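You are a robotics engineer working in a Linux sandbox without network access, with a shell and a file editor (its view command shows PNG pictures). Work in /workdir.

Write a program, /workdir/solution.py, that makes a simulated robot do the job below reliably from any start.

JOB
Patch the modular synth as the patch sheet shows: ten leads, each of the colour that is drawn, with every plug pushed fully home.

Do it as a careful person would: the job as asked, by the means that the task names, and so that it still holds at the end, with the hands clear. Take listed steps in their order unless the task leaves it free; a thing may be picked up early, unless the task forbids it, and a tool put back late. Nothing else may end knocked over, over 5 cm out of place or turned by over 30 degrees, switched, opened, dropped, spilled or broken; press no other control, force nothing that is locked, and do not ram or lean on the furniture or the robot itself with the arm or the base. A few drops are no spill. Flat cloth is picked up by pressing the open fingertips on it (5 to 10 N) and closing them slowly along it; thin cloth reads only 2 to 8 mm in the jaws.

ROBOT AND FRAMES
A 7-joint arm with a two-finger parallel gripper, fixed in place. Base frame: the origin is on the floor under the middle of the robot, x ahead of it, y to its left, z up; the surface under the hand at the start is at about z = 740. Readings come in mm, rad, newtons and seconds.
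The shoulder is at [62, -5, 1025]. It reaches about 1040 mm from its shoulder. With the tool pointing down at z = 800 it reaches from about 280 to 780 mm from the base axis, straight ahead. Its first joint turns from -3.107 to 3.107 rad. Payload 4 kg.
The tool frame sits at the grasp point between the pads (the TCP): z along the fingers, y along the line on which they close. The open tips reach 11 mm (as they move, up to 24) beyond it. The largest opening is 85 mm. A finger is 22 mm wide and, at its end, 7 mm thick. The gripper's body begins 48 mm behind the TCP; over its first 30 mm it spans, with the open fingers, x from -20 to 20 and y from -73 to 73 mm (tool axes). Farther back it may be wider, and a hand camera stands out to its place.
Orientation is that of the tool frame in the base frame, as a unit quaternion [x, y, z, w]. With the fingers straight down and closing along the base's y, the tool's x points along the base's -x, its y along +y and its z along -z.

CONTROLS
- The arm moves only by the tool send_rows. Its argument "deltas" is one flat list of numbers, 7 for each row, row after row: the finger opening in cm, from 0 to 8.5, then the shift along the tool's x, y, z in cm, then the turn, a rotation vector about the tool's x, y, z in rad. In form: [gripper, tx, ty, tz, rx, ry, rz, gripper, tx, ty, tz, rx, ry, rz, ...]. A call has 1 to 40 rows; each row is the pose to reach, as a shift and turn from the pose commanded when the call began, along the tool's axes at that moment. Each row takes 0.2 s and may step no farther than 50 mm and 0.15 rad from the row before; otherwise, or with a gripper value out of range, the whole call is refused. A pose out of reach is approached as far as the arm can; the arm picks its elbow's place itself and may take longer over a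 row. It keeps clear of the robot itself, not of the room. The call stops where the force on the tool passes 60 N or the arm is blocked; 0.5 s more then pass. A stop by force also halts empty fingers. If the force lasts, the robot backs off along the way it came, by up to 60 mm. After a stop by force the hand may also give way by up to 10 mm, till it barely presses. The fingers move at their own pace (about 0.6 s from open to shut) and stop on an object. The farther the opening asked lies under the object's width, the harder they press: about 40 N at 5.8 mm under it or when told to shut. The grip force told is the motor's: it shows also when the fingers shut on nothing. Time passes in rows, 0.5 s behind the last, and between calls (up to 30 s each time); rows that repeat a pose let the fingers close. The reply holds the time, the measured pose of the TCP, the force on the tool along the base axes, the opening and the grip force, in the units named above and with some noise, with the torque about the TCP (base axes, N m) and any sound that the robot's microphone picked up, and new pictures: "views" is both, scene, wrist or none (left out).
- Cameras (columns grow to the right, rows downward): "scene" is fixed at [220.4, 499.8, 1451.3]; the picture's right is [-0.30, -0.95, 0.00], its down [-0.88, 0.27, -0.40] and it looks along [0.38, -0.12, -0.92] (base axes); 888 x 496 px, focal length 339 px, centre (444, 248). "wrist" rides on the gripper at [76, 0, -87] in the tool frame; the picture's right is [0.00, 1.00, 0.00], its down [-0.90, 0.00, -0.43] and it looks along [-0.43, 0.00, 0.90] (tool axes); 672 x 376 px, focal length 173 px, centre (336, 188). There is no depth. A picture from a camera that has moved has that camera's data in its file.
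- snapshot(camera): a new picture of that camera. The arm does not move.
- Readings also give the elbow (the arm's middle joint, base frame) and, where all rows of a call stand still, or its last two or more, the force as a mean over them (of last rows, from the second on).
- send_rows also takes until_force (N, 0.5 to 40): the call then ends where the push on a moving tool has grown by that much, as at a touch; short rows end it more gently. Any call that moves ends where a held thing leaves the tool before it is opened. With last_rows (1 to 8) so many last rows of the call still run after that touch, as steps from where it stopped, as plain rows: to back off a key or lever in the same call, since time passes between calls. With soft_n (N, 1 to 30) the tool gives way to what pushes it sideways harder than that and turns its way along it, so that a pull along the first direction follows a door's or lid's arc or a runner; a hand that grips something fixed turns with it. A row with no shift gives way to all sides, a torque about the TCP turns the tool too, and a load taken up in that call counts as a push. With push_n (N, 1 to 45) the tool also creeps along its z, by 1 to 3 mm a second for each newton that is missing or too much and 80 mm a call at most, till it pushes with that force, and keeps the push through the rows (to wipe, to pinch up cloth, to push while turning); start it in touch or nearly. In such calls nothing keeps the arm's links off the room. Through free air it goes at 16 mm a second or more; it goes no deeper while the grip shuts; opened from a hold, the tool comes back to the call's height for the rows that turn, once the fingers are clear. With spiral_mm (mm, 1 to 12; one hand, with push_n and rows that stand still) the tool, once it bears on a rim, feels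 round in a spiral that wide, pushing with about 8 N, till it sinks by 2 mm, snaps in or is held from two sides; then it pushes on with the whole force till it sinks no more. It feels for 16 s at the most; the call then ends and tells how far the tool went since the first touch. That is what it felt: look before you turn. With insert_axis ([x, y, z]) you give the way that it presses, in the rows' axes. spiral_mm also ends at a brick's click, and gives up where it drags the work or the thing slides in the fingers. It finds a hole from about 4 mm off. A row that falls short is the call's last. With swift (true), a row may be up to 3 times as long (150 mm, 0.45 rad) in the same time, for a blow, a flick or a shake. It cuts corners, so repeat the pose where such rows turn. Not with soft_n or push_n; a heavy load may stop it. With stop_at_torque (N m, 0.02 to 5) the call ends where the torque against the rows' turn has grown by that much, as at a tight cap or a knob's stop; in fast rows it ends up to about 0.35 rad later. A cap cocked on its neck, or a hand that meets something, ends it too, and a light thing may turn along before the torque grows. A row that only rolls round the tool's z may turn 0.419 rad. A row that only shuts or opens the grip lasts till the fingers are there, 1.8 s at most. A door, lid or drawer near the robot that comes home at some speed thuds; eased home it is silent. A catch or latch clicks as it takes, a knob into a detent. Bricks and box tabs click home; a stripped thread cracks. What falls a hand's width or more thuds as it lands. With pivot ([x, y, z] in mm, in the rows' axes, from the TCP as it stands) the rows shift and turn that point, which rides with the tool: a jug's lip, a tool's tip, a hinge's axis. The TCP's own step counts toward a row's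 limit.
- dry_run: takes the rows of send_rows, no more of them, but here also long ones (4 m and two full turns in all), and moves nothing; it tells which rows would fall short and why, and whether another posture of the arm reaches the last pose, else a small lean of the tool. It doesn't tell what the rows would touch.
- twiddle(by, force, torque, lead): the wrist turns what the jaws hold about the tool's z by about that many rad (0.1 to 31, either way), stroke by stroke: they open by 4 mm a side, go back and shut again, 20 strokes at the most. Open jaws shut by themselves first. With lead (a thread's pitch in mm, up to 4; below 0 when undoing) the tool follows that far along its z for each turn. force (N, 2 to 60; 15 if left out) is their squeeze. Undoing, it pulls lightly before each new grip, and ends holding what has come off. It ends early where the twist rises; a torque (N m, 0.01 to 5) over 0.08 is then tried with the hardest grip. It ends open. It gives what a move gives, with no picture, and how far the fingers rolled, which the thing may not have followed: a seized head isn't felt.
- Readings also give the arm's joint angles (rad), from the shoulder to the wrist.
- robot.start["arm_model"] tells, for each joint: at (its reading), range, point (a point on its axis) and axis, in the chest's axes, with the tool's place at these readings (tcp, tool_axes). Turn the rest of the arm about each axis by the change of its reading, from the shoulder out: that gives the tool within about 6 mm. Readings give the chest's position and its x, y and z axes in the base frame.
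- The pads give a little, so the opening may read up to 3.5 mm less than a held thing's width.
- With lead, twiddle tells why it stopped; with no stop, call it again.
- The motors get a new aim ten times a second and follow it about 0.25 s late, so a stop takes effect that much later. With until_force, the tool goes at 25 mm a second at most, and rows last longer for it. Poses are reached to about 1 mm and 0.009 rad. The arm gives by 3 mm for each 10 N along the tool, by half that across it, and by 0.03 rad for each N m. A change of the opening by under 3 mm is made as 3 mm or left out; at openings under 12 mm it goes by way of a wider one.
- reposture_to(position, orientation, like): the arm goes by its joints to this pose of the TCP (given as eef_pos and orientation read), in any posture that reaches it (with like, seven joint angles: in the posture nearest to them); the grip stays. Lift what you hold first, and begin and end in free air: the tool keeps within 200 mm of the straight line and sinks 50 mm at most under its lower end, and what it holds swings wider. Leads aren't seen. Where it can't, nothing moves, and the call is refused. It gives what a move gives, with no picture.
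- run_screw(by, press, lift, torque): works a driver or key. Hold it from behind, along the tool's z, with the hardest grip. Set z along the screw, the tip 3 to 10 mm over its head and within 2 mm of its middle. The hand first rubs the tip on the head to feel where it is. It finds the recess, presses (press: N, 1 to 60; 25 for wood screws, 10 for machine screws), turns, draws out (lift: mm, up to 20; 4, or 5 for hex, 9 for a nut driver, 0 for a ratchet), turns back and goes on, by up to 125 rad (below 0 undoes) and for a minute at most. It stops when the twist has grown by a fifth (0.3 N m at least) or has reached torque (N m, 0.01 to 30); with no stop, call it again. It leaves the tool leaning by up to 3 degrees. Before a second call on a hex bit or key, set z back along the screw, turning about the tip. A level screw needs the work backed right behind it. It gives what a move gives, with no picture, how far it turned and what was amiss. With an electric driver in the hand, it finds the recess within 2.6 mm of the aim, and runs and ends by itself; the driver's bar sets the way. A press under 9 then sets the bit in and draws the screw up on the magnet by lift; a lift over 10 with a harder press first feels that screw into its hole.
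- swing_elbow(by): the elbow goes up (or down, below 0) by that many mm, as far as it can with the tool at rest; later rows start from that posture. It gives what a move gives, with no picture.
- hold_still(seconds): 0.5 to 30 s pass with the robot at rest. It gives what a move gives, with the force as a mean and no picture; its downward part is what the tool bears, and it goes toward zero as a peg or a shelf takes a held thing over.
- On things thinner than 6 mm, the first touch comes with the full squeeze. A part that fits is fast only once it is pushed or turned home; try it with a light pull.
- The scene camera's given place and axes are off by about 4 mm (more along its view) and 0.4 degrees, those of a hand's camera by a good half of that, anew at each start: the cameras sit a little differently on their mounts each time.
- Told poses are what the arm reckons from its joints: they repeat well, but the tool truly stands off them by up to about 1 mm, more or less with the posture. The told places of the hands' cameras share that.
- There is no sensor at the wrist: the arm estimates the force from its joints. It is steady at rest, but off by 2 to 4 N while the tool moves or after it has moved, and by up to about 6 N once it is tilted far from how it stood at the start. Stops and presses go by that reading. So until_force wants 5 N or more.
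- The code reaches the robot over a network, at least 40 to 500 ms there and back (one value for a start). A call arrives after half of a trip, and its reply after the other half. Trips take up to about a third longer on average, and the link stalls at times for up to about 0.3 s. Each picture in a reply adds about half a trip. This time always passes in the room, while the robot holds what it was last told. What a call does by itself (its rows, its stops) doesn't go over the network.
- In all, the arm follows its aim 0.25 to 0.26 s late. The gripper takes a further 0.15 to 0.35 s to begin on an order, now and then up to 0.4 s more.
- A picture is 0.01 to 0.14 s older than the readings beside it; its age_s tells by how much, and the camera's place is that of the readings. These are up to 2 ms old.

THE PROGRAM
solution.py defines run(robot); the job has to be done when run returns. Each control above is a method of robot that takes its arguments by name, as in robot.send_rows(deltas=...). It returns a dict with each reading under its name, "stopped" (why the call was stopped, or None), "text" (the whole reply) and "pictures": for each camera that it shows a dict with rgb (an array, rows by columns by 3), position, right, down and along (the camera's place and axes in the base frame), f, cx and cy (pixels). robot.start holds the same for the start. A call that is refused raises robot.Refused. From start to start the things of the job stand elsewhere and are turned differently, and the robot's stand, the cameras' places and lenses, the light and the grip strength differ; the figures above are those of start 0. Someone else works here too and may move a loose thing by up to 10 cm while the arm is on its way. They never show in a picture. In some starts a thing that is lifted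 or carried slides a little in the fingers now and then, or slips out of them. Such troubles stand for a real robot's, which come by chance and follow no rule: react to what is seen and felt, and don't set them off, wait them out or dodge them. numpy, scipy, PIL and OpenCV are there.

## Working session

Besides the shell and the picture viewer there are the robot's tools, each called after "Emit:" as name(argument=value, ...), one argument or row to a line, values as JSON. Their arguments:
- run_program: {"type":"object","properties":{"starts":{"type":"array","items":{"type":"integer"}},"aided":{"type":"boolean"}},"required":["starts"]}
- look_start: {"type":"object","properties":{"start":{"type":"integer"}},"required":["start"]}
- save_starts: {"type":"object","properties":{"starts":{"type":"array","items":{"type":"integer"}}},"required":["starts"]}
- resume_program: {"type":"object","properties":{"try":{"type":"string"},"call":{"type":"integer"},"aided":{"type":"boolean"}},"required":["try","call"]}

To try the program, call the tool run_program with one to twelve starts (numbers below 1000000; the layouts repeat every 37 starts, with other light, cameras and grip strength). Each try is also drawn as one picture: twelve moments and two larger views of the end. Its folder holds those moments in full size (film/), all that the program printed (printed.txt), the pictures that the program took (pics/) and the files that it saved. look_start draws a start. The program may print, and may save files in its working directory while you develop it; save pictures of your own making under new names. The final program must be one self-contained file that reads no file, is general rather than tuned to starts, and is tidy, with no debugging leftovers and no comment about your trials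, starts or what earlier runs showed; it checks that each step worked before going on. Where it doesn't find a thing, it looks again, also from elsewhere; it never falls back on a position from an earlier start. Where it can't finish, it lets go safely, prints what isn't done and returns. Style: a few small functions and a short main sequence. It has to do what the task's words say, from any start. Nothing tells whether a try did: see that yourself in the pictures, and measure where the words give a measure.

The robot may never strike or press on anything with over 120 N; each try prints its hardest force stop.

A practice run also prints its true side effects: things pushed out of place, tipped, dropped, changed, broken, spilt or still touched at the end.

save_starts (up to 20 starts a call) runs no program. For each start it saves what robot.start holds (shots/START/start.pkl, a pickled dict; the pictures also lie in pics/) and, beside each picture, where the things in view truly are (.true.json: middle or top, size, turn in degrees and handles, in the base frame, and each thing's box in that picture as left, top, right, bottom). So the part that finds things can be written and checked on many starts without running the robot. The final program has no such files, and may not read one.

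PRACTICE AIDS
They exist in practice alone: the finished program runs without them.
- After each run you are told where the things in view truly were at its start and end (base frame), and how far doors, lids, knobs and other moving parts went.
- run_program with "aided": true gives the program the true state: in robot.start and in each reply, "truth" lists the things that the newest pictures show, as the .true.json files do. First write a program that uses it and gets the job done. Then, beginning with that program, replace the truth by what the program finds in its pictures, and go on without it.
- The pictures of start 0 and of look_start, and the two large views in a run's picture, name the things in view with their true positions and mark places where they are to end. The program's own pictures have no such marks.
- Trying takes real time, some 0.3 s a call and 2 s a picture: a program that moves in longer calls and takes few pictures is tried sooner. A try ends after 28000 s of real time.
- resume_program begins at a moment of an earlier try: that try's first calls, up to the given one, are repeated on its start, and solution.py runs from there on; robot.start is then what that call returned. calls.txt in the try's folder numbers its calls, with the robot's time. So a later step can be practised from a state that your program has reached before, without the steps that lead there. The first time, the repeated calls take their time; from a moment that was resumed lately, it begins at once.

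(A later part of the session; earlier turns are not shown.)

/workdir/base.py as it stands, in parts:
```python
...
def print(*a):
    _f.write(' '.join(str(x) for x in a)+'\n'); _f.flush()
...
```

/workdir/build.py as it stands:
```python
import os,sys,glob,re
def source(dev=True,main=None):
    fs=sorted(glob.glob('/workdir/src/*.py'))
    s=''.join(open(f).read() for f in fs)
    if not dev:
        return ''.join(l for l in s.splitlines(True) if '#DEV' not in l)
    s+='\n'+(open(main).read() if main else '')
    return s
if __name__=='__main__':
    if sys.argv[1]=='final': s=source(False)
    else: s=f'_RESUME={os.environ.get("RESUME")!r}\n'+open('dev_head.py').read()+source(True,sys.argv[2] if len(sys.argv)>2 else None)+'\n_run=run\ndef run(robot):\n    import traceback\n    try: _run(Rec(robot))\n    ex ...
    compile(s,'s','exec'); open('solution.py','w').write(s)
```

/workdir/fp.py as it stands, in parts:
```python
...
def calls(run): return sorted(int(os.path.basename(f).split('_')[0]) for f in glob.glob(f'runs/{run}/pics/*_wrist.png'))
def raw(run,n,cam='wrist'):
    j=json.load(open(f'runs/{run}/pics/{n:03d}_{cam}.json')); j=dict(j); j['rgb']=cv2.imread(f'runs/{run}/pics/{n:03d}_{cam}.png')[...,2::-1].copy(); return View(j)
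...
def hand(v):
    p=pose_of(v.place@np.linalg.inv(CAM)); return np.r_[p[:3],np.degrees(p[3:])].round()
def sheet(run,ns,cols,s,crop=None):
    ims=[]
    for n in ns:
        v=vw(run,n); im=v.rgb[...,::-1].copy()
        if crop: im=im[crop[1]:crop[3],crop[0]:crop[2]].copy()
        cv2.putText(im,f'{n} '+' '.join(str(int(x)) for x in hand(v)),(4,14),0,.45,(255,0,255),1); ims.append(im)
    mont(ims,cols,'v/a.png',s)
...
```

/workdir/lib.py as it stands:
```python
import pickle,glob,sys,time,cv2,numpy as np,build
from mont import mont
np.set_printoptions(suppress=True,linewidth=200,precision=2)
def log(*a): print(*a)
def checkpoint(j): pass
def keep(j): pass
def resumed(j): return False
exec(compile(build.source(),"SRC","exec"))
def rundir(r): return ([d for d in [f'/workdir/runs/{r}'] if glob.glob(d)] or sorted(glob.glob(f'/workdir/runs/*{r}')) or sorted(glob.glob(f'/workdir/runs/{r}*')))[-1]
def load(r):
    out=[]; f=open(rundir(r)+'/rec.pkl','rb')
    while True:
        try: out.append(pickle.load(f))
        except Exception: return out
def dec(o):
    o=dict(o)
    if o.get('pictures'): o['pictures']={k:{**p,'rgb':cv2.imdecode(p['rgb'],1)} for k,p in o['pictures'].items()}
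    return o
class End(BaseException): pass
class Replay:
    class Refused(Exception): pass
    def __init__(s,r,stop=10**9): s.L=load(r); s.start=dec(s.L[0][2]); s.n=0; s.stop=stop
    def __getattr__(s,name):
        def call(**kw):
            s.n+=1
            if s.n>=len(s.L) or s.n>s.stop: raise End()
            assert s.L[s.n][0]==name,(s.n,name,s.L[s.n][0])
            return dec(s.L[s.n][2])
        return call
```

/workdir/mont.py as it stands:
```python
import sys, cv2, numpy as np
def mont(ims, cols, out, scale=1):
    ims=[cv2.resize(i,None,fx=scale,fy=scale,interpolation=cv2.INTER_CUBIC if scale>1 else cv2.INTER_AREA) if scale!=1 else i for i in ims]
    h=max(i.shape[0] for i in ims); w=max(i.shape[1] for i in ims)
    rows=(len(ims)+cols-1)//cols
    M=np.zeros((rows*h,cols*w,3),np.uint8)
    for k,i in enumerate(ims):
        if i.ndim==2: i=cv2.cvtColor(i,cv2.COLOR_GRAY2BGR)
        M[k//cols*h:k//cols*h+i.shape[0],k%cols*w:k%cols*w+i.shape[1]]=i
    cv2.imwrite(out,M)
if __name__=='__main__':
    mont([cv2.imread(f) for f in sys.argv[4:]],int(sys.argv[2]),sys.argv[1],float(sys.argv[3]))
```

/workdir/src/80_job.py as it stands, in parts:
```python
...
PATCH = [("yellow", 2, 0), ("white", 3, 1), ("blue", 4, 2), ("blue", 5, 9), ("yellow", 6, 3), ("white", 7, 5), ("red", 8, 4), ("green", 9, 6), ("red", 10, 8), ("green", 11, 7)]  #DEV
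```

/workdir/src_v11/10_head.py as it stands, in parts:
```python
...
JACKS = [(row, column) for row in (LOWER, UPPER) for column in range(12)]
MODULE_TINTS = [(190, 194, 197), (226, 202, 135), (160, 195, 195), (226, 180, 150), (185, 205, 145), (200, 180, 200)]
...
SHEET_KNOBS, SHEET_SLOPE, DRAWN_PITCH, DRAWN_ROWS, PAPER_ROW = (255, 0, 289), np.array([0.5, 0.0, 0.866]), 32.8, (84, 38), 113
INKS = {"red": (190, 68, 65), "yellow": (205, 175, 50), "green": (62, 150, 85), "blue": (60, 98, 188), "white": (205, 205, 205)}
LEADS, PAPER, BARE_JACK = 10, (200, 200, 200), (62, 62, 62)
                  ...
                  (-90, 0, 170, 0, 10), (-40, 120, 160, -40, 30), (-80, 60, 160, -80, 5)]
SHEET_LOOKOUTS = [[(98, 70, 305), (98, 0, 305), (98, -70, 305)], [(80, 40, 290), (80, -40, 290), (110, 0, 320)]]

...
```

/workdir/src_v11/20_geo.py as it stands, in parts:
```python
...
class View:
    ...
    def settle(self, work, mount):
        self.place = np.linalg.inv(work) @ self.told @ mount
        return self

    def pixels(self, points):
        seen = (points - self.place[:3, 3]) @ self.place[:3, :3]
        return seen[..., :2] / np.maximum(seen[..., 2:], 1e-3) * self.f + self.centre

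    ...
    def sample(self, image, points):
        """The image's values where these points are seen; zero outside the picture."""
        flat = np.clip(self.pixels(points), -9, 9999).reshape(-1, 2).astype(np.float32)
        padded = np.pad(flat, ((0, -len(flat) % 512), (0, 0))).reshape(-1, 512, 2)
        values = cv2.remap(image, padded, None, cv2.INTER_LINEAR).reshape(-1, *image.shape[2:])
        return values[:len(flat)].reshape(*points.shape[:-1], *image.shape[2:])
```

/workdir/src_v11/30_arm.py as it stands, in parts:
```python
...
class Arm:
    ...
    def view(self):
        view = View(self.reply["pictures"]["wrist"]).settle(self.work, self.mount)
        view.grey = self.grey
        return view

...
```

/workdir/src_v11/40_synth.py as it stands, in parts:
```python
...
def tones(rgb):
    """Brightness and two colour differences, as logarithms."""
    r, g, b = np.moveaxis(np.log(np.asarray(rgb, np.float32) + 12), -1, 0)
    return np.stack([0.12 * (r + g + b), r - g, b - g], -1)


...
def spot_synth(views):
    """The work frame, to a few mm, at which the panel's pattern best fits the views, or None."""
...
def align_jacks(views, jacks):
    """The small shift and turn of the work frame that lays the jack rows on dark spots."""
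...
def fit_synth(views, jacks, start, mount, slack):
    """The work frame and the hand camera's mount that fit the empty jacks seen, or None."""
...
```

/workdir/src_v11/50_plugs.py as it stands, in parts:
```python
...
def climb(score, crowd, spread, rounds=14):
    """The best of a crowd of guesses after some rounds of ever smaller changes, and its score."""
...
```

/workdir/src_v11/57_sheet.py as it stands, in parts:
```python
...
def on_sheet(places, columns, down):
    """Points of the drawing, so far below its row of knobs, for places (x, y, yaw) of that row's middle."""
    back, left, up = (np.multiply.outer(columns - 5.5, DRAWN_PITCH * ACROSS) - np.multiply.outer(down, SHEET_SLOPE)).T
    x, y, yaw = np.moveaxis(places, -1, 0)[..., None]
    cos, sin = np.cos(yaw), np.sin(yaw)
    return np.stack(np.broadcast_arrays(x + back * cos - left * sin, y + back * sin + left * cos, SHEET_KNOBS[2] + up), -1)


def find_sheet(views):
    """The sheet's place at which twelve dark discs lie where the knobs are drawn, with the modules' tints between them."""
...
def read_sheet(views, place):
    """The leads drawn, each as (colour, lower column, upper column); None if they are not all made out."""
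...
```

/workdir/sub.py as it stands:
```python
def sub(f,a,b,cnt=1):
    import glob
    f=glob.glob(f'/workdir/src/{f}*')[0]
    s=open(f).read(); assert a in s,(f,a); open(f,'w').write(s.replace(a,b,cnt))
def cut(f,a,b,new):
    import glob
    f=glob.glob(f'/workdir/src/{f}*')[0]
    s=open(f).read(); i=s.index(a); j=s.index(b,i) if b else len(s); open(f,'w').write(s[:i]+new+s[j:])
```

Emit:
run_program(
  starts=[210,214,219,212,216,221,188,199,194,204],
)

```text
start 210: the program ran to its end; ended at 3382 s after 1364 calls; force stops 0; side effects: none; picture: runs/039_start210/film.png
truly, at the start (base frame, mm): yellow patch lead middle [225.0, 324.0, 743.0]; yellow patch plug middle [283.0, 399.0, 745.0], turned 132.0 degrees; yellow patch plug middle [306.0, 374.0, 745.0], turned 132.0 degrees; blue patch lead middle [372.0, 149.0, 743.0]; blue patch plug middle [425.0, 227.0, 745.0], turned 136.0 degrees; blue patch plug middle [449.0, 203.0, 745.0], turned 136.0 degrees; yellow patch lead middle [49.0, 436.0, 743.0]; yellow patch plug middle [101.0, 515.0, 745.0], turned 136.0 degrees; yellow patch plug middle [126.0, 491.0, 745.0], turned 136.0 degrees; red patch lead middle [213.0, 691.0, 743.0]; red patch plug middle [154.0, 618.0, 745.0], turned 151.0 degrees; red patch plug middle [183.0, 602.0, 745.0], turned 151.0 degrees; green patch lead middle [319.0, 202.0, 743.0]; green patch plug middle [371.0, 279.0, 745.0], turned 135.0 degrees; green patch plug middle [395.0, 255.0, 745.0], turned 135.0 degrees; green patch lead middle [184.0, 398.0, 743.0]
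truly, at the end (base frame, mm): yellow patch lead middle [256.0, 505.0, 854.0]; yellow patch plug middle [327.0, 511.0, 798.0], turned 131.0 degrees; yellow patch plug middle [310.0, 575.0, 827.0], turned 117.0 degrees; blue patch lead middle [295.0, 461.0, 847.0]; blue patch plug middle [366.0, 465.0, 798.0], turned 128.0 degrees; blue patch plug middle [349.0, 530.0, 827.0], turned 94.0 degrees; yellow patch lead middle [336.0, 418.0, 848.0]; yellow patch plug middle [406.0, 420.0, 798.0], turned 126.0 degrees; yellow patch plug middle [369.0, 507.0, 827.0], turned 114.0 degrees; red patch lead middle [407.0, 322.0, 834.0]; red patch plug middle [485.0, 330.0, 798.0], turned -79.0 degrees; red patch plug middle [467.0, 394.0, 827.0], turned -19.0 degrees; green patch lead middle [385.0, 370.0, 829.0]; green patch plug middle [428.0, 440.0, 827.0], turned -116.0 degrees; green patch plug middle [465.0, 352.0, 798.0], turned 125.0 degrees; green patch lead middle [415.0, 317.0, 842.0]

start 214: the program ran to its end; ended at 2889 s after 1379 calls; force stops 0; side effects: none; picture: runs/039_start214/film.png
truly, at the start (base frame, mm): yellow patch lead middle [287.0, 261.0, 744.0]; yellow patch plug middle [318.0, 354.0, 745.0], turned 154.0 degrees; yellow patch plug middle [341.0, 333.0, 745.0], turned 155.0 degrees; blue patch lead middle [424.0, 157.0, 743.0]; blue patch plug middle [483.0, 229.0, 745.0], turned 130.0 degrees; blue patch plug middle [505.0, 203.0, 745.0], turned 130.0 degrees; yellow patch lead middle [95.0, 507.0, 743.0]; yellow patch plug middle [167.0, 568.0, 745.0], turned 120.0 degrees; yellow patch plug middle [184.0, 539.0, 745.0], turned 120.0 degrees; red patch lead middle [336.0, 666.0, 743.0]; red patch plug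 middle [245.0, 640.0, 745.0], turned 116.0 degrees; red patch plug middle [260.0, 610.0, 745.0], turned 116.0 degrees; green patch lead middle [392.0, 211.0, 743.0]; green patch plug middle [443.0, 290.0, 745.0], turned 137.0 degrees; green patch plug middle [468.0, 267.0, 745.0], turned 137.0 degrees; green patch lead middle [205.0, 304.0, 743.0]
truly, at the end (base frame, mm): yellow patch lead middle [289.0, 465.0, 823.0]; blue patch lead middle [337.0, 420.0, 848.0]; blue patch plug middle [408.0, 427.0, 798.0], turned 129.0 degrees; yellow patch lead middle [368.0, 391.0, 841.0]; yellow patch plug middle [449.0, 384.0, 798.0], turned 126.0 degrees; red patch lead middle [459.0, 292.0, 850.0]; red patch plug middle [512.0, 360.0, 827.0], turned -72.0 degrees; red patch plug middle [531.0, 296.0, 798.0], turned -67.0 degrees; green patch lead middle [432.0, 322.0, 844.0]; green patch plug middle [510.0, 318.0, 798.0], turned 132.0 degrees; green patch plug middle [471.0, 404.0, 827.0], turned 103.0 degrees; green patch lead middle [467.0, 288.0, 846.0]; green patch plug middle [551.0, 274.0, 798.0], turned 136.0 degrees; green patch plug middle [491.0, 382.0, 827.0], turned 104.0 degrees; red patch lead middle [407.0, 353.0, 844.0]; red patch plug middle [490.0, 340.0, 798.0], turned 127.0 degrees

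start 219: the program ran to its end; ended at 3633 s after 1595 calls; force stops 0; side effects: none; picture: runs/039_start219/film.png
truly, at the start (base frame, mm): yellow patch lead middle [372.0, 113.0, 743.0]; yellow patch plug middle [466.0, 124.0, 745.0], turned 86.0 degrees; yellow patch plug middle [464.0, 90.0, 745.0], turned 86.0 degrees; blue patch lead middle [316.0, -79.0, 743.0]; blue patch plug middle [409.0, -80.0, 745.0], turned 81.0 degrees; blue patch plug middle [403.0, -113.0, 745.0], turned 77.0 degrees; yellow patch lead middle [387.0, 426.0, 743.0]; yellow patch plug middle [473.0, 388.0, 745.0], turned 56.0 degrees; yellow patch plug middle [454.0, 360.0, 745.0], turned 56.0 degrees; green patch lead middle [377.0, -33.0, 743.0]; green patch plug middle [466.0, -8.0, 745.0], turned 95.0 degrees; green patch plug middle [471.0, -42.0, 745.0], turned 95.0 degrees; green patch lead middle [325.0, 173.0, 743.0]; green patch plug middle [417.0, 189.0, 745.0], turned 90.0 degrees; green patch plug middle [417.0, 155.0, 745.0], turned 90.0 degrees; red patch lead middle [316.0, -219.0, 743.0]
truly, at the end (base frame, mm): yellow patch lead middle [464.0, 210.0, 842.0]; yellow patch plug middle [522.0, 163.0, 798.0], turned 83.0 degrees; yellow patch plug middle [551.0, 223.0, 827.0], turned 47.0 degrees; blue patch lead middle [465.0, 148.0, 845.0]; blue patch plug middle [522.0, 103.0, 798.0], turned 86.0 degrees; blue patch plug middle [551.0, 163.0, 827.0], turned 52.0 degrees; yellow patch lead middle [468.0, 97.0, 844.0]; yellow patch plug middle [552.0, 133.0, 827.0], turned -120.0 degrees; yellow patch plug middle [523.0, 43.0, 798.0], turned -98.0 degrees; red patch lead middle [545.0, -74.0, 833.0]; red patch plug middle [523.0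, -77.0, 798.0], turned -108.0 degrees; red patch plug middle [553.0, -17.0, 827.0], turned 48.0 degrees; green patch lead middle [537.0, 27.0, 843.0]; green patch plug middle [552.0, 43.0, 827.0], turned -111.0 degrees; green patch plug middle [523.0, -47.0, 798.0], turned 103.0 degrees; green patch lead middle [473.0, -38.0, 840.0]

start 212: the program ran to its end; ended at 2807 s after 1263 calls; force stops 0; side effects: none; picture: runs/039_start212/film.png
truly, at the start (base frame, mm): yellow patch lead middle [371.0, 291.0, 743.0]; yellow patch plug middle [412.0, 376.0, 745.0], turned 143.0 degrees; yellow patch plug middle [440.0, 356.0, 745.0], turned 144.0 degrees; blue patch lead middle [486.0, 124.0, 743.0]; blue patch plug middle [530.0, 207.0, 745.0], turned 141.0 degrees; blue patch plug middle [557.0, 186.0, 745.0], turned 142.0 degrees; yellow patch lead middle [173.0, 419.0, 743.0]; yellow patch plug middle [222.0, 500.0, 745.0], turned 138.0 degrees; yellow patch plug middle [247.0, 477.0, 745.0], turned 138.0 degrees; red patch lead middle [406.0, 653.0, 743.0]; red patch plug middle [335.0, 592.0, 745.0], turned 141.0 degrees; red patch plug middle [362.0, 571.0, 745.0], turned 141.0 degrees; green patch lead middle [443.0, 187.0, 743.0]; green patch plug middle [496.0, 264.0, 745.0], turned 135.0 degrees; green patch plug middle [520.0, 240.0, 745.0], turned 135.0 degrees; green patch lead middle [281.0, 309.0, 743.0]
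truly, at the end (base frame, mm): yellow patch lead middle [374.0, 466.0, 853.0]; blue patch lead middle [414.0, 422.0, 849.0]; blue patch plug middle [485.0, 429.0, 798.0], turned 127.0 degrees; yellow patch lead middle [446.0, 390.0, 843.0]; yellow patch plug middle [525.0, 384.0, 798.0], turned 129.0 degrees; red patch lead middle [530.0, 295.0, 838.0]; red patch plug middle [587.0, 359.0, 827.0], turned -103.0 degrees; red patch plug middle [605.0, 295.0, 798.0], turned -77.0 degrees; green patch lead middle [546.0, 307.0, 851.0]; green patch plug middle [547.0, 404.0, 827.0], turned 179.0 degrees; green patch plug middle [585.0, 317.0, 798.0], turned 144.0 degrees; green patch lead middle [542.0, 288.0, 845.0]; green patch plug middle [625.0, 273.0, 798.0], turned 135.0 degrees; green patch plug middle [567.0, 382.0, 827.0], turned 101.0 degrees; red patch lead middle [480.0, 360.0, 835.0]; red patch plug middle [565.0, 340.0, 798.0], turned 129.0 degrees

start 216: the program ran to its end; ended at 3624 s after 1704 calls; force stops 0; side effects: none; picture: runs/039_start216/film.png
truly, at the start (base frame, mm): yellow patch lead middle [351.0, 320.0, 743.0]; yellow patch plug middle [414.0, 390.0, 745.0], turned 127.0 degrees; yellow patch plug middle [435.0, 363.0, 745.0], turned 127.0 degrees; blue patch lead middle [520.0, 190.0, 743.0]; yellow patch lead middle [198.0, 504.0, 744.0]; yellow patch plug middle [266.0, 570.0, 745.0], turned 124.0 degrees; yellow patch plug middle [285.0, 540.0, 746.0], turned 123.0 degrees; red patch lead middle [518.0, 737.0, 743.0]; red patch plug middle [426.0, 720.0, 745.0], turned 109.0 degrees; red patch plug middle [437.0, 688.0, 745.0], turned 109.0 degrees; green patch lead middle [469.0, 214.0, 743.0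]; green patch plug middle [522.0, 292.0, 745.0], turned 135.0 degrees; green patch lead middle [347.0, 392.0, 743.0]; green patch plug middle [400.0, 469.0, 745.0], turned 135.0 degrees; green patch plug middle [425.0, 445.0, 745.0], turned 135.0 degrees; red patch lead middle [598.0, 127.0, 743.0]
truly, at the end (base frame, mm): blue patch lead middle [435.0, 475.0, 848.0]; blue patch plug middle [505.0, 482.0, 798.0], turned 128.0 degrees; yellow patch lead middle [468.0, 441.0, 841.0]; yellow patch plug middle [547.0, 438.0, 798.0], turned 138.0 degrees; red patch lead middle [602.0, 334.0, 831.0]; red patch plug middle [628.0, 351.0, 798.0], turned -106.0 degrees; red patch plug middle [609.0, 415.0, 827.0], turned -53.0 degrees; green patch lead middle [555.0, 424.0, 831.0]; green patch plug middle [568.0, 458.0, 828.0], turned 33.0 degrees; green patch plug middle [608.0, 373.0, 798.0], turned 143.0 degrees; green patch lead middle [566.0, 341.0, 847.0]; green patch plug middle [649.0, 329.0, 798.0], turned 135.0 degrees; green patch plug middle [589.0, 437.0, 827.0], turned 114.0 degrees; red patch lead middle [502.0, 409.0, 832.0]; red patch plug middle [587.0, 394.0, 798.0], turned 135.0 degrees; white patch lead middle [511.0, 403.0, 851.0]

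start 221: the program ran to its end; ended at 48 s after 28 calls; force stops 0; side effects: none; picture: runs/039_start221/film.png
truly, at the start (base frame, mm): yellow patch lead middle [307.0, 298.0, 744.0]; yellow patch plug middle [382.0, 347.0, 745.0], turned 110.0 degrees; yellow patch plug middle [402.0, 323.0, 745.0], turned 114.0 degrees; blue patch lead middle [450.0, 127.0, 743.0]; blue patch plug middle [519.0, 190.0, 745.0], turned 122.0 degrees; blue patch plug middle [537.0, 161.0, 745.0], turned 122.0 degrees; yellow patch lead middle [191.0, 396.0, 744.0]; yellow patch plug middle [199.0, 490.0, 745.0], turned 164.0 degrees; yellow patch plug middle [232.0, 481.0, 746.0], turned 163.0 degrees; red patch lead middle [355.0, 671.0, 743.0]; red patch plug middle [289.0, 605.0, 745.0], turned 146.0 degrees; red patch plug middle [317.0, 585.0, 745.0], turned 146.0 degrees; green patch lead middle [454.0, 199.0, 743.0]; green patch plug middle [507.0, 276.0, 745.0], turned 135.0 degrees; green patch plug middle [531.0, 252.0, 745.0], turned 135.0 degrees; green patch lead middle [287.0, 341.0, 744.0]
truly, at the end (base frame, mm): yellow patch lead middle [307.0, 298.0, 744.0]; yellow patch plug middle [382.0, 347.0, 745.0], turned 110.0 degrees; yellow patch plug middle [402.0, 323.0, 745.0], turned 114.0 degrees; blue patch lead middle [450.0, 127.0, 743.0]; blue patch plug middle [519.0, 190.0, 745.0], turned 122.0 degrees; blue patch plug middle [537.0, 161.0, 745.0], turned 122.0 degrees; yellow patch lead middle [191.0, 396.0, 744.0]; red patch lead middle [355.0, 671.0, 743.0]; red patch plug middle [289.0, 605.0, 745.0], turned 146.0 degrees; red patch plug middle [317.0, 585.0, 745.0], turned 146.0 degrees; green patch lead middle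 [454.0, 199.0, 743.0]; green patch plug middle [507.0, 276.0, 745.0], turned 135.0 degrees; green patch plug middle [531.0, 252.0, 745.0], turned 135.0 degrees; green patch lead middle [287.0, 341.0, 744.0]; green patch plug middle [344.0, 419.0, 745.0], turned 136.0 degrees; green patch plug middle [359.0, 396.0, 746.0], turned 140.0 degrees
Not done (the patch sheet could not be read); jacks (row, column) still empty: all

start 188: the program ran to its end; ended at 3184 s after 1400 calls; force stops 0; side effects: none; picture: runs/039_start188/film.png
truly, at the start (base frame, mm): yellow patch lead middle [254.0, 293.0, 743.0]; yellow patch plug middle [317.0, 363.0, 745.0], turned 127.0 degrees; yellow patch plug middle [338.0, 336.0, 745.0], turned 127.0 degrees; blue patch lead middle [437.0, 141.0, 743.0]; blue patch plug middle [481.0, 223.0, 745.0], turned 142.0 degrees; blue patch plug middle [508.0, 202.0, 745.0], turned 142.0 degrees; yellow patch lead middle [76.0, 475.0, 743.0]; yellow patch plug middle [161.0, 516.0, 745.0], turned 105.0 degrees; yellow patch plug middle [170.0, 483.0, 745.0], turned 105.0 degrees; red patch lead middle [328.0, 687.0, 743.0]; red patch plug middle [266.0, 617.0, 745.0], turned 149.0 degrees; red patch plug middle [295.0, 599.0, 745.0], turned 149.0 degrees; green patch lead middle [364.0, 198.0, 744.0]; green patch plug middle [425.0, 265.0, 745.0], turned 125.0 degrees; green patch plug middle [450.0, 244.0, 745.0], turned 128.0 degrees; green patch lead middle [224.0, 335.0, 743.0]
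truly, at the end (base frame, mm): yellow patch lead middle [300.0, 456.0, 862.0]; blue patch lead middle [337.0, 413.0, 847.0]; blue patch plug middle [409.0, 419.0, 798.0], turned 127.0 degrees; yellow patch lead middle [369.0, 383.0, 835.0]; yellow patch plug middle [449.0, 375.0, 798.0], turned 133.0 degrees; red patch lead middle [453.0, 292.0, 838.0]; red patch plug middle [529.0, 286.0, 798.0], turned -68.0 degrees; red patch plug middle [511.0, 350.0, 827.0], turned 1.0 degrees; green patch lead middle [442.0, 316.0, 858.0]; green patch plug middle [509.0, 308.0, 798.0], turned 138.0 degrees; green patch plug middle [471.0, 394.0, 827.0], turned 99.0 degrees; green patch lead middle [463.0, 288.0, 840.0]; green patch plug middle [549.0, 263.0, 798.0], turned 137.0 degrees; green patch plug middle [491.0, 372.0, 827.0], turned 21.0 degrees; red patch lead middle [412.0, 359.0, 828.0]; red patch plug middle [489.0, 330.0, 798.0], turned 135.0 degrees

start 199: the program ran to its end; ended at 3106 s after 1322 calls; force stops 0; side effects: none; picture: runs/039_start199/film.png
truly, at the start (base frame, mm): yellow patch lead middle [407.0, 69.0, 743.0]; yellow patch plug middle [501.0, 73.0, 745.0], turned 82.0 degrees; yellow patch plug middle [496.0, 40.0, 745.0], turned 82.0 degrees; blue patch lead middle [422.0, -161.0, 743.0]; blue patch plug middle [514.0, -141.0, 745.0], turned 92.0 degrees; blue patch plug middle [515.0, -175.0, 745.0], turned 92.0 degrees; yellow patch lead middle [376.0, 293.0, 743.0]; yellow patch plug middle [471.0, 294.0, 745.0], turned 80.0 degrees; yellow patch plug middle [465.0, 261.0, 745.0], turned 80.0 degrees; green patch lead middle [395.0, -24.0, 745.0]; green patch plug middle [479.0, -69.0, 745.0],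 turned 54.0 degrees; green patch plug middle [451.0, -98.0, 745.0], turned 47.0 degrees; green patch lead middle [405.0, 124.0, 743.0]; green patch plug middle [496.0, 149.0, 745.0], turned 94.0 degrees; green patch plug middle [499.0, 115.0, 745.0], turned 94.0 degrees; red patch lead middle [385.0, -264.0, 743.0]
truly, at the end (base frame, mm): yellow patch lead middle [510.0, 183.0, 854.0]; blue patch lead middle [513.0, 132.0, 841.0]; blue patch plug middle [571.0, 85.0, 798.0], turned 80.0 degrees; yellow patch lead middle [518.0, 82.0, 835.0]; yellow patch plug middle [574.0, 25.0, 798.0], turned 89.0 degrees; red patch lead middle [525.0, -47.0, 837.0]; red patch plug middle [580.0, -95.0, 798.0], turned -106.0 degrees; red patch plug middle [606.0, -34.0, 827.0], turned 13.0 degrees; green patch lead middle [521.0, -9.0, 843.0]; green patch plug middle [578.0, -65.0, 798.0], turned 107.0 degrees; green patch plug middle [604.0, 26.0, 827.0], turned 115.0 degrees; green patch lead middle [528.0, -56.0, 840.0]; green patch plug middle [605.0, -4.0, 827.0], turned -161.0 degrees; green patch plug middle [581.0, -125.0, 798.0], turned 97.0 degrees; red patch lead middle [524.0, 27.0, 848.0]; red patch plug middle [577.0, -35.0, 798.0], turned 77.0 degrees

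start 194: the program ran to its end; ended at 2601 s after 1213 calls; force stops 0; side effects: none; picture: runs/039_start194/film.png
truly, at the start (base frame, mm): yellow patch lead middle [274.0, 421.0, 743.0]; yellow patch plug middle [318.0, 505.0, 745.0], turned 142.0 degrees; yellow patch plug middle [345.0, 484.0, 745.0], turned 142.0 degrees; blue patch lead middle [404.0, 277.0, 743.0]; blue patch plug middle [463.0, 350.0, 745.0], turned 131.0 degrees; blue patch plug middle [486.0, 325.0, 745.0], turned 131.0 degrees; yellow patch lead middle [63.0, 606.0, 743.0]; yellow patch plug middle [148.0, 647.0, 745.0], turned 105.0 degrees; yellow patch plug middle [157.0, 614.0, 745.0], turned 105.0 degrees; red patch lead middle [373.0, 803.0, 743.0]; red patch plug middle [305.0, 747.0, 745.0], turned 127.0 degrees; red patch plug middle [325.0, 720.0, 745.0], turned 127.0 degrees; green patch lead middle [332.0, 301.0, 743.0]; green patch plug middle [382.0, 380.0, 745.0], turned 138.0 degrees; green patch plug middle [407.0, 357.0, 745.0], turned 138.0 degrees; green patch lead middle [224.0, 471.0, 743.0]
truly, at the end (base frame, mm): yellow patch lead middle [299.0, 591.0, 854.0]; yellow patch plug middle [368.0, 600.0, 798.0], turned 131.0 degrees; yellow patch plug middle [348.0, 664.0, 827.0], turned 115.0 degrees; blue patch lead middle [341.0, 547.0, 852.0]; blue patch plug middle [410.0, 557.0, 798.0], turned 134.0 degrees; blue patch plug middle [390.0, 621.0, 827.0], turned 111.0 degrees; yellow patch lead middle [371.0, 522.0, 834.0]; yellow patch plug middle [411.0, 599.0, 827.0], turned -146.0 degrees; yellow patch plug middle [451.0, 514.0, 798.0], turned 137.0 degrees; red patch lead middle [461.0, 424.0, 847.0]; red patch plug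 middle [514.0, 491.0, 827.0], turned -70.0 degrees; red patch plug middle [535.0, 427.0, 798.0], turned -59.0 degrees; green patch lead middle [432.0, 461.0, 831.0]; green patch plug middle [473.0, 534.0, 827.0], turned -160.0 degrees; green patch plug middle [514.0, 449.0, 798.0], turned 132.0 degrees; green patch lead middle [471.0, 420.0, 845.0]

start 204: the program ran to its end; ended at 3697 s after 1792 calls; force stops 0; side effects: none; picture: runs/039_start204/film.png
truly, at the start (base frame, mm): yellow patch lead middle [371.0, 125.0, 743.0]; yellow patch plug middle [465.0, 129.0, 745.0], turned 82.0 degrees; yellow patch plug middle [461.0, 95.0, 745.0], turned 82.0 degrees; blue patch lead middle [372.0, -102.0, 743.0]; blue patch plug middle [463.0, -78.0, 745.0], turned 94.0 degrees; blue patch plug middle [466.0, -112.0, 745.0], turned 94.0 degrees; yellow patch lead middle [376.0, 321.0, 744.0]; yellow patch plug middle [454.0, 371.0, 745.0], turned 110.0 degrees; yellow patch plug middle [469.0, 341.0, 745.0], turned 113.0 degrees; red patch lead middle [632.0, 315.0, 743.0]; red patch plug middle [560.0, 376.0, 745.0], turned 60.0 degrees; red patch plug middle [543.0, 347.0, 745.0], turned 60.0 degrees; green patch lead middle [331.0, -7.0, 743.0]; green patch plug middle [425.0, -8.0, 745.0], turned 78.0 degrees; green patch plug middle [417.0, -42.0, 745.0], turned 78.0 degrees; green patch lead middle [369.0, 186.0, 743.0]
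truly, at the end (base frame, mm): blue patch plug middle [527.0, 108.0, 798.0], turned 92.0 degrees; yellow patch lead middle [479.0, 115.0, 849.0]; yellow patch plug middle [525.0, 48.0, 798.0], turned 88.0 degrees; yellow patch plug middle [558.0, 137.0, 827.0], turned 70.0 degrees; red patch lead middle [466.0, -23.0, 830.0]; red patch plug middle [553.0, -13.0, 827.0], turned -125.0 degrees; red patch plug middle [521.0, -72.0, 798.0], turned -111.0 degrees; green patch lead middle [472.0, 20.0, 836.0]; green patch plug middle [522.0, -42.0, 798.0], turned 91.0 degrees; green patch plug middle [555.0, 47.0, 827.0], turned 59.0 degrees; green patch lead middle [485.0, -49.0, 834.0]; green patch plug middle [554.0, 17.0, 827.0], turned -168.0 degrees; green patch plug middle [520.0, -102.0, 798.0], turned 91.0 degrees; red patch lead middle [478.0, 64.0, 833.0]; red patch plug middle [557.0, 107.0, 827.0], turned -96.0 degrees; red patch plug middle [523.0, -12.0, 798.0], turned 93.0 degrees
```

```bash
cd /workdir; cat src/57_sheet.py; python3 fp.py 039_start221 0 100; python3 - <<'EOF'
from fp import *
cs=calls('039_start221'); sheet('039_start221',cs[-6:],3,0.8)
EOF
```

```text
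# ---------------------------------------------------------------- reading the patch sheet

def on_sheet(places, columns, down):
    """Points of the drawing, so far below its row of knobs, for places (x, y, yaw) of that row's middle."""
    back, left, up = (np.multiply.outer(columns - 5.5, DRAWN_PITCH * ACROSS) - np.multiply.outer(down, SHEET_SLOPE)).T
    x, y, yaw = np.moveaxis(places, -1, 0)[..., None]
    cos, sin = np.cos(yaw), np.sin(yaw)
    return np.stack(np.broadcast_arrays(x + back * cos - left * sin, y + back * sin + left * cos, SHEET_KNOBS[2] + up), -1)


def find_sheet(views):
    """The sheet's place at which twelve dark discs lie where the knobs are drawn, with the modules' tints between them."""
    columns, tints = np.arange(12), tones(MODULE_TINTS)[:, 1:]
    images = [cv2.GaussianBlur(tones(view.rgb), (0, 0), 4) for view in views]

    def score(places):
        total = 0
        for view, image in zip(views, images):
            discs, gaps = (view.sample(image, on_sheet(places, columns + shift, 0)) for shift in (0, 0.5))
            hues = gaps[:, ::2, 1:] - gaps[:, ::2, 1:].mean(1, keepdims=True)
            total = total + np.clip(gaps - discs, 0, 0.5)[:, :-1, 0].mean(1) + (hues * (tints - tints.mean(0))).sum((1, 2))
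        return total

    places = np.mgrid[-50:91:4, -141:142:3, -0.21:0.211:0.03].reshape(3, -1).T + (*SHEET_KNOBS[:2], 0)
    return climb(score, places, np.array([2, 2, 0.01]))[0]


def read_sheet(views, place):
    """The leads drawn, each as (colour, lower column, upper column); None if they are not all made out."""
    def tones_at(columns, down):
        return np.median([tones(view.sample(view.rgb, on_sheet(place, columns, down))) for view in views], 0)

    def drawn(lower, upper):
        start, end = np.array([lower * DRAWN_PITCH, DRAWN_ROWS[0]]), np.array([upper * DRAWN_PITCH, DRAWN_ROWS[1]])
        points, aside = np.linspace(start, end, 40)[5:-5], 4.5 * unit(end - start)[::-1] * (1, -1)
        left, line, right = (tones_at(across / DRAWN_PITCH, down) for side in (-1, 0, 1) for across, down in [(points + side * aside).T])
        return np.linalg.norm(np.median(2 * line - left - right, 0) * (3, 1, 1)) ** 0.5

    paper = np.median(tones_at(np.linspace(0, 11, 40), PAPER_ROW), 0) - tones(PAPER)
    dots = np.array([tones_at(np.arange(12), down) for down in DRAWN_ROWS]) - paper
    inks = np.linalg.norm((dots[:, :, None] - tones([*INKS.values(), BARE_JACK])) * (2, 1, 1), axis=3).argmin(2)
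    log("sheet", place, inks.ravel()); read_sheet.dbg = dots, drawn  #DEV
    patch = []
    for k, colour in enumerate(INKS):
        lowers, uppers = (np.flatnonzero(row == k).tolist() for row in inks)
        if len(lowers) != len(uppers) or len(lowers) > 5:
            return None
        uppers = max(itertools.permutations(uppers), key=lambda order: sum(map(drawn, lowers, order)))
        patch += [(colour, lower, upper) for lower, upper in zip(lowers, uppers)]
    return sorted(patch, key=lambda lead: lead[1]) if len(patch) == LEADS else None
fit [ 0.85 -0.05 -0.72  0.    0.62  0.26  1.64  0.   -0.   -0.  ] 100 0.07
0 [-219.  208.  294.  134.   -0.    0.]
2 [-219.  208.  294.  134.   -0.    0.]
7 [-84. -64. 159.  80.   0.   5.]
10 [ -44. -124.  158.   40.    0.   30.]
12 [-95.  -3. 169.  -0.   0.  10.]
15 [-44. 117. 159. -40.  -0.  30.]
19 [-85.  58. 160. -81.   0.   5.]
23 [ 98.  67. 304.   0.   0.  34.]
25 [ 97.  -2. 304.   0.   0.  34.]
27 [ 97. -72. 304.   0.   0.  34.]
30 [ 79.  39. 288.   0.   0.  34.]
32 [ 80. -42. 288.   0.   0.  34.]
35 [110.  -2. 318.   0.  -0.  34.]
```

View /workdir/v/a.png

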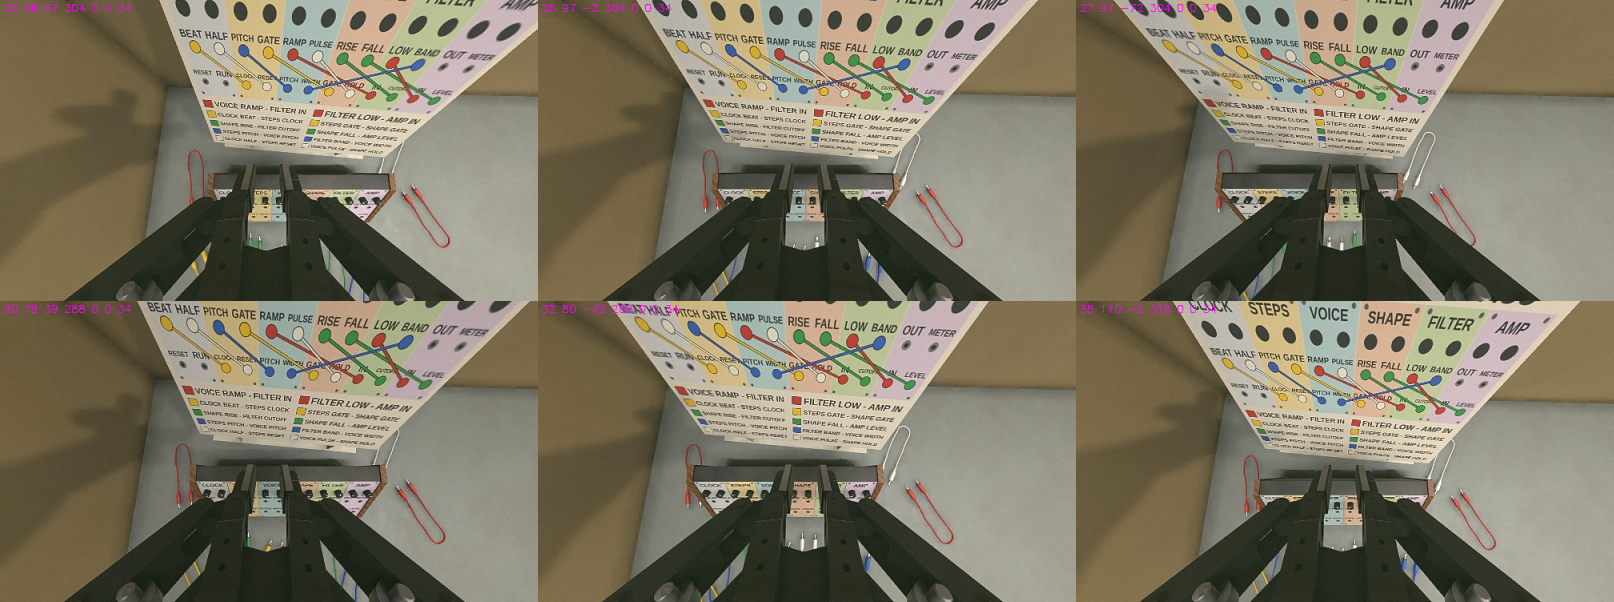

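```bash
cd /workdir; cat > t76.py <<'EOF'
from fp import *
run='039_start221'
cs=calls(run); work=spot_synth([raw(run,1,'scene'),raw(run,2)]); vs=[raw(run,n).settle(work,np.eye(4)) for n in cs[2:7]]
work,mount=fit_synth(vs,JACKS,work@align_jacks(vs,JACKS),np.eye(4),1.0)
ims=[]
for ns in ((23,25,27),(30,32,35)):
    vs=[raw(run,n).settle(work,mount) for n in ns]; place=find_sheet(vs); print(read_sheet(vs,place))
    dots=read_sheet.dbg[0]; print(dots[0,:3],dots[1,-3:],tones([BARE_JACK,INKS['white']]))
    for v in vs:
        im=cv2.resize(v.rgb[:200,120:600,::-1],None,fx=2,fy=2)
        for d in (0,*DRAWN_ROWS):
            for p in v.pixels(on_sheet(place,np.arange(12),d)): cv2.circle(im,tuple(int(x) for x in (p+.5-(120,0))*2),2,(255,0,255),-1)
        ims.append(im)
mont([ims[1],ims[5]],2,'v/a.png',0.85)
EOF
python3 t76.py
```

```text
fit [-0.64 -0.03 -0.76  0.    0.55  0.28  1.67  0.    0.   -0.  ] 96 0.07
sheet [281.72 -15.67  -0.12] [4 4 1 4 3 3 1 4 0 2 0 2 4 4 3 1 0 4 2 2 0 3 5 5]
None
[[ 1.9  -0.02  0.07]
 [ 1.91 -0.03  0.07]
 [ 1.8   0.11 -0.69]] [[ 1.72 -0.43  0.62]
 [ 1.72 -0.03  0.05]
 [ 1.73 -0.01  0.07]] [[1.55 0.   0.  ]
 [1.94 0.   0.  ]]
sheet [261.14 -11.57  -0.01] [4 4 4 4 4 4 4 4 4 4 4 2 5 4 4 4 4 4 4 4 4 4 4 4]
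None
[[ 1.74  0.01 -0.  ]
 [ 1.92  0.01 -0.  ]
 [ 1.95  0.01  0.  ]] [[ 1.87 -0.11  0.02]
 [ 1.91  0.03  0.12]
 [ 1.77 -0.02  0.06]] [[1.55 0.   0.  ]
 [1.94 0.   0.  ]]
```

View /workdir/v/a.png

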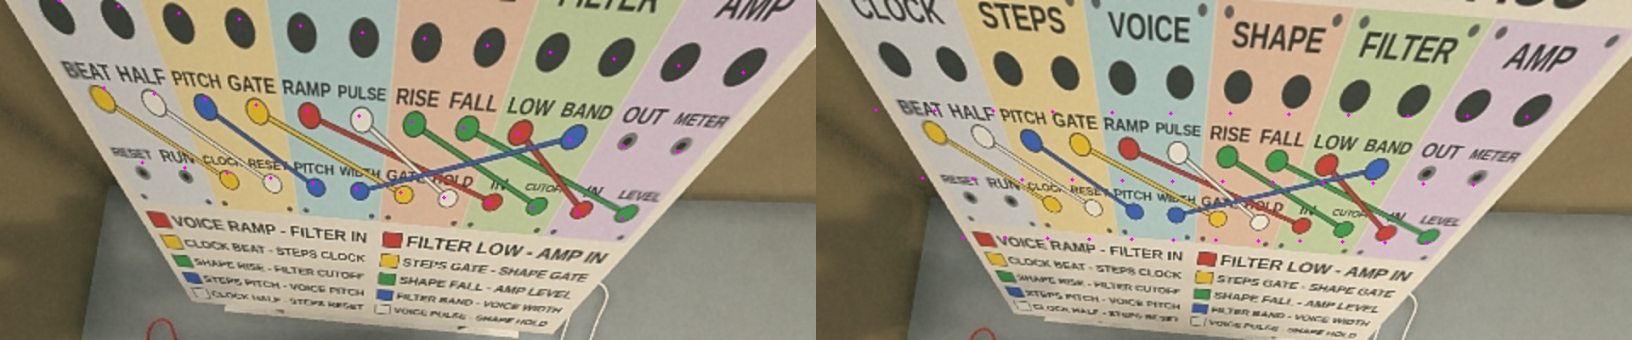

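```bash
cd /workdir; cat > e4.py <<'EOF'
from sub import *
cut('57','def find_sheet','def read_sheet','''def find_sheet(views):
    """The sheet's place at which twelve dark discs lie where the knobs are drawn, with the modules' tints between them.

    It is then refined till the marks on the two rows of jacks stand out best as well.
    """
    columns, tints = np.arange(12), tones(MODULE_TINTS)[:, 1:]
    images = [cv2.GaussianBlur(tones(view.rgb), (0, 0), 4) for view in views]

    def samples(places, down):
        return [[view.sample(image, on_sheet(places, columns + shift, down)) for shift in (0, 0.5)] for view, image in zip(views, images)]

    def knobs(places):
        total = 0
        for discs, gaps in samples(places, 0):
            hues = gaps[:, ::2, 1:] - gaps[:, ::2, 1:].mean(1, keepdims=True)
            total = total + np.clip(gaps - discs, 0, 0.5)[:, :-1, 0].mean(1) + (hues * (tints - tints.mean(0))).sum((1, 2))
        return total

    def marks(places):
        return sum(np.linalg.norm(discs - gaps, axis=2).mean(1) for down in DRAWN_ROWS for discs, gaps in samples(places, down))

    places = np.mgrid[-50:91:4, -141:142:3, -0.21:0.211:0.03].reshape(3, -1).T + (*SHEET_KNOBS[:2], 0)
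    rough = climb(knobs, places, np.array([2, 2, 0.01]))[0]
    return climb(lambda places: 0.3 * knobs(places) + marks(places), rough[None], np.array([1.5, 1, 0.012]))[0]


''')
sub('10','[(80, 40, 290), (80, -40, 290), (110, 0, 320)]]','[(110, -50, 322), (110, 0, 322), (110, 50, 322)], [(90, 30, 315), (90, -30, 315)]]')
EOF
python3 e4.py; python3 build.py dev; cat > t77.py <<'EOF'
from fp import *
import lib,cordlib,fp,io,contextlib
from multiprocessing import Pool
def one(run):
  with contextlib.redirect_stdout(io.StringIO()):
    try:
        cs=calls(run)[:12]; work=spot_synth([raw(run,1,'scene'),raw(run,2)])
        al=[raw(run,n).settle(work,np.eye(4)) for n in cs[2:]]; z=[hand(v)[2] for v in al]
        k=next(i for i in range(len(z)) if z[i]>280); vs=al[:k]
        work,mount=fit_synth(vs,JACKS,work@align_jacks(vs,JACKS),np.eye(4),1.0)
        vs=[v.settle(work,mount) for v,h in zip(al[k:k+3],z[k:]) if h>280]
    except Exception as e: return f'{run} skip {e!r}'[:80]
    place=find_sheet(vs); p=read_sheet(vs,place); dots=read_sheet.dbg[0]
    d=np.sort(np.linalg.norm((dots[:,:,None]-tones([*INKS.values(),BARE_JACK]))*(2,1,1),axis=3),2); margin=(d[...,1]-d[...,0]).min()
    return f'{run[4:]} {"ok" if p==PATCH else "BAD"} {margin:.2f} {place[0]:.0f},{place[1]:.0f},{place[2]:.2f}'
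if __name__=='__main__':
    runs=[os.path.basename(d) for k in ('039','036','034','025','024','022') for d in sorted(glob.glob(f'runs/{k}_*'))]
    print(' | '.join(Pool(2).map(one,runs)))
EOF
time python3 t77.py
```

```text
start188 ok 0.69 276,74,0.05 | start194 ok 0.66 267,26,0.02 | start199 ok 0.60 278,-36,-0.02 | start204 ok 0.61 258,8,0.04 | start210 ok 0.64 273,9,0.10 | start212 ok 0.62 261,24,0.02 | start214 ok 0.67 266,17,0.02 | start216 ok 0.38 263,-21,0.03 | start219 ok 0.45 278,12,0.05 | start221 ok 0.70 281,-18,-0.09 | start25 ok 0.62 274,9,0.10 | start26 ok 0.60 265,-37,-0.12 | start27 ok 0.68 262,24,0.01 | start28 ok 0.59 256,25,-0.02 | start29 ok 0.70 266,17,0.02 | start30 ok 0.71 272,7,-0.03 | start31 ok 0.69 263,-21,0.03 | start32 ok 0.57 259,10,0.04 | start33 ok 0.58 256,-13,0.03 | start34 ok 0.33 279,12,0.05 | start35 ok 0.52 285,5,0.06 | start36 ok 0.64 280,-18,-0.09 | start113 ok 0.42 249,-2,0.01 | start115 ok 0.72 255,6,-0.04 | start117 ok 0.60 260,6,0.02 | start120 ok 0.64 268,26,0.02 | start121 ok 0.42 254,-33,0.01 | start123 ok 0.67 246,-14,-0.03 | start125 ok 0.71 278,-36,-0.02 | start129 ok 0.71 260,-6,0.04 | start131 ok 0.62 266,1,0.11 | start134 ok 0.48 261,-15,-0.05 | start135 ok 0.68 260,-18,-0.01 | start155 ok 0.65 276,-19,0.03 | start118 ok 0.72 276,-19,0.04 | start74 ok 0.51 257,-13,0.02 | start75 ok 0.54 257,23,0.10 | start76 ok 0.70 249,-2,0.01 | start78 ok 0.57 255,6,-0.04 | start82 ok 0.53 272,27,0.01 | start83 ok 0.54 267,26,0.02 | start85 ok 0.70 268,-15,0.03 | start87 ok 0.38 271,-34,-0.08 | start92 ok 0.68 260,-6,0.04 | start94 ok 0.66 266,-0,0.10 | start97 ok 0.71 261,-15,-0.05 | start14 ok 0.58 278,-36,-0.02 | start21 ok 0.35 278,-6,-0.04 | start22 ok 0.51 255,20,0.02 | start271 ok 0.35 246,-13,-0.03 | start40 ok 0.70 276,74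,0.05 | start42 ok 0.64 265,4,-0.02 | start43 ok 0.69 260,6,0.03 | start52 ok 0.68 254,-5,-0.04 | start53 ok 0.66 262,-9,0.06 | start54 ok 0.64 284,16,0.04 | start84 ok 0.73 254,-33,0.01 | start93 ok 0.62 257,8,0.04 | 022_start21 skip FileNotFoundError(2, 'No such file or directory') | 022_start22 skip FileNotFoundError(2, 'No such file or directory') | 022_start24 skip FileNotFoundError(2, 'No such file or directory') | 022_start37 skip FileNotFoundError(2, 'No such file or directory') | 022_start38 skip FileNotFoundError(2, 'No such file or directory') | 022_start40 skip FileNotFoundError(2, 'No such file or directory') | 022_start42 skip FileNotFoundError(2, 'No such file or directory') | 022_start43 skip FileNotFoundError(2, 'No such file or directory') | 022_start47 skip FileNotFoundError(2, 'No such file or directory') | 022_start54 skip FileNotFoundError(2, 'No such file or directory') | 022_start56 skip FileNotFoundError(2, 'No such file or directory') | 022_start57 skip FileNotFoundError(2, 'No such file or directory')
real	1m7.184s
user	2m1.918s
sys	0m1.987s
```

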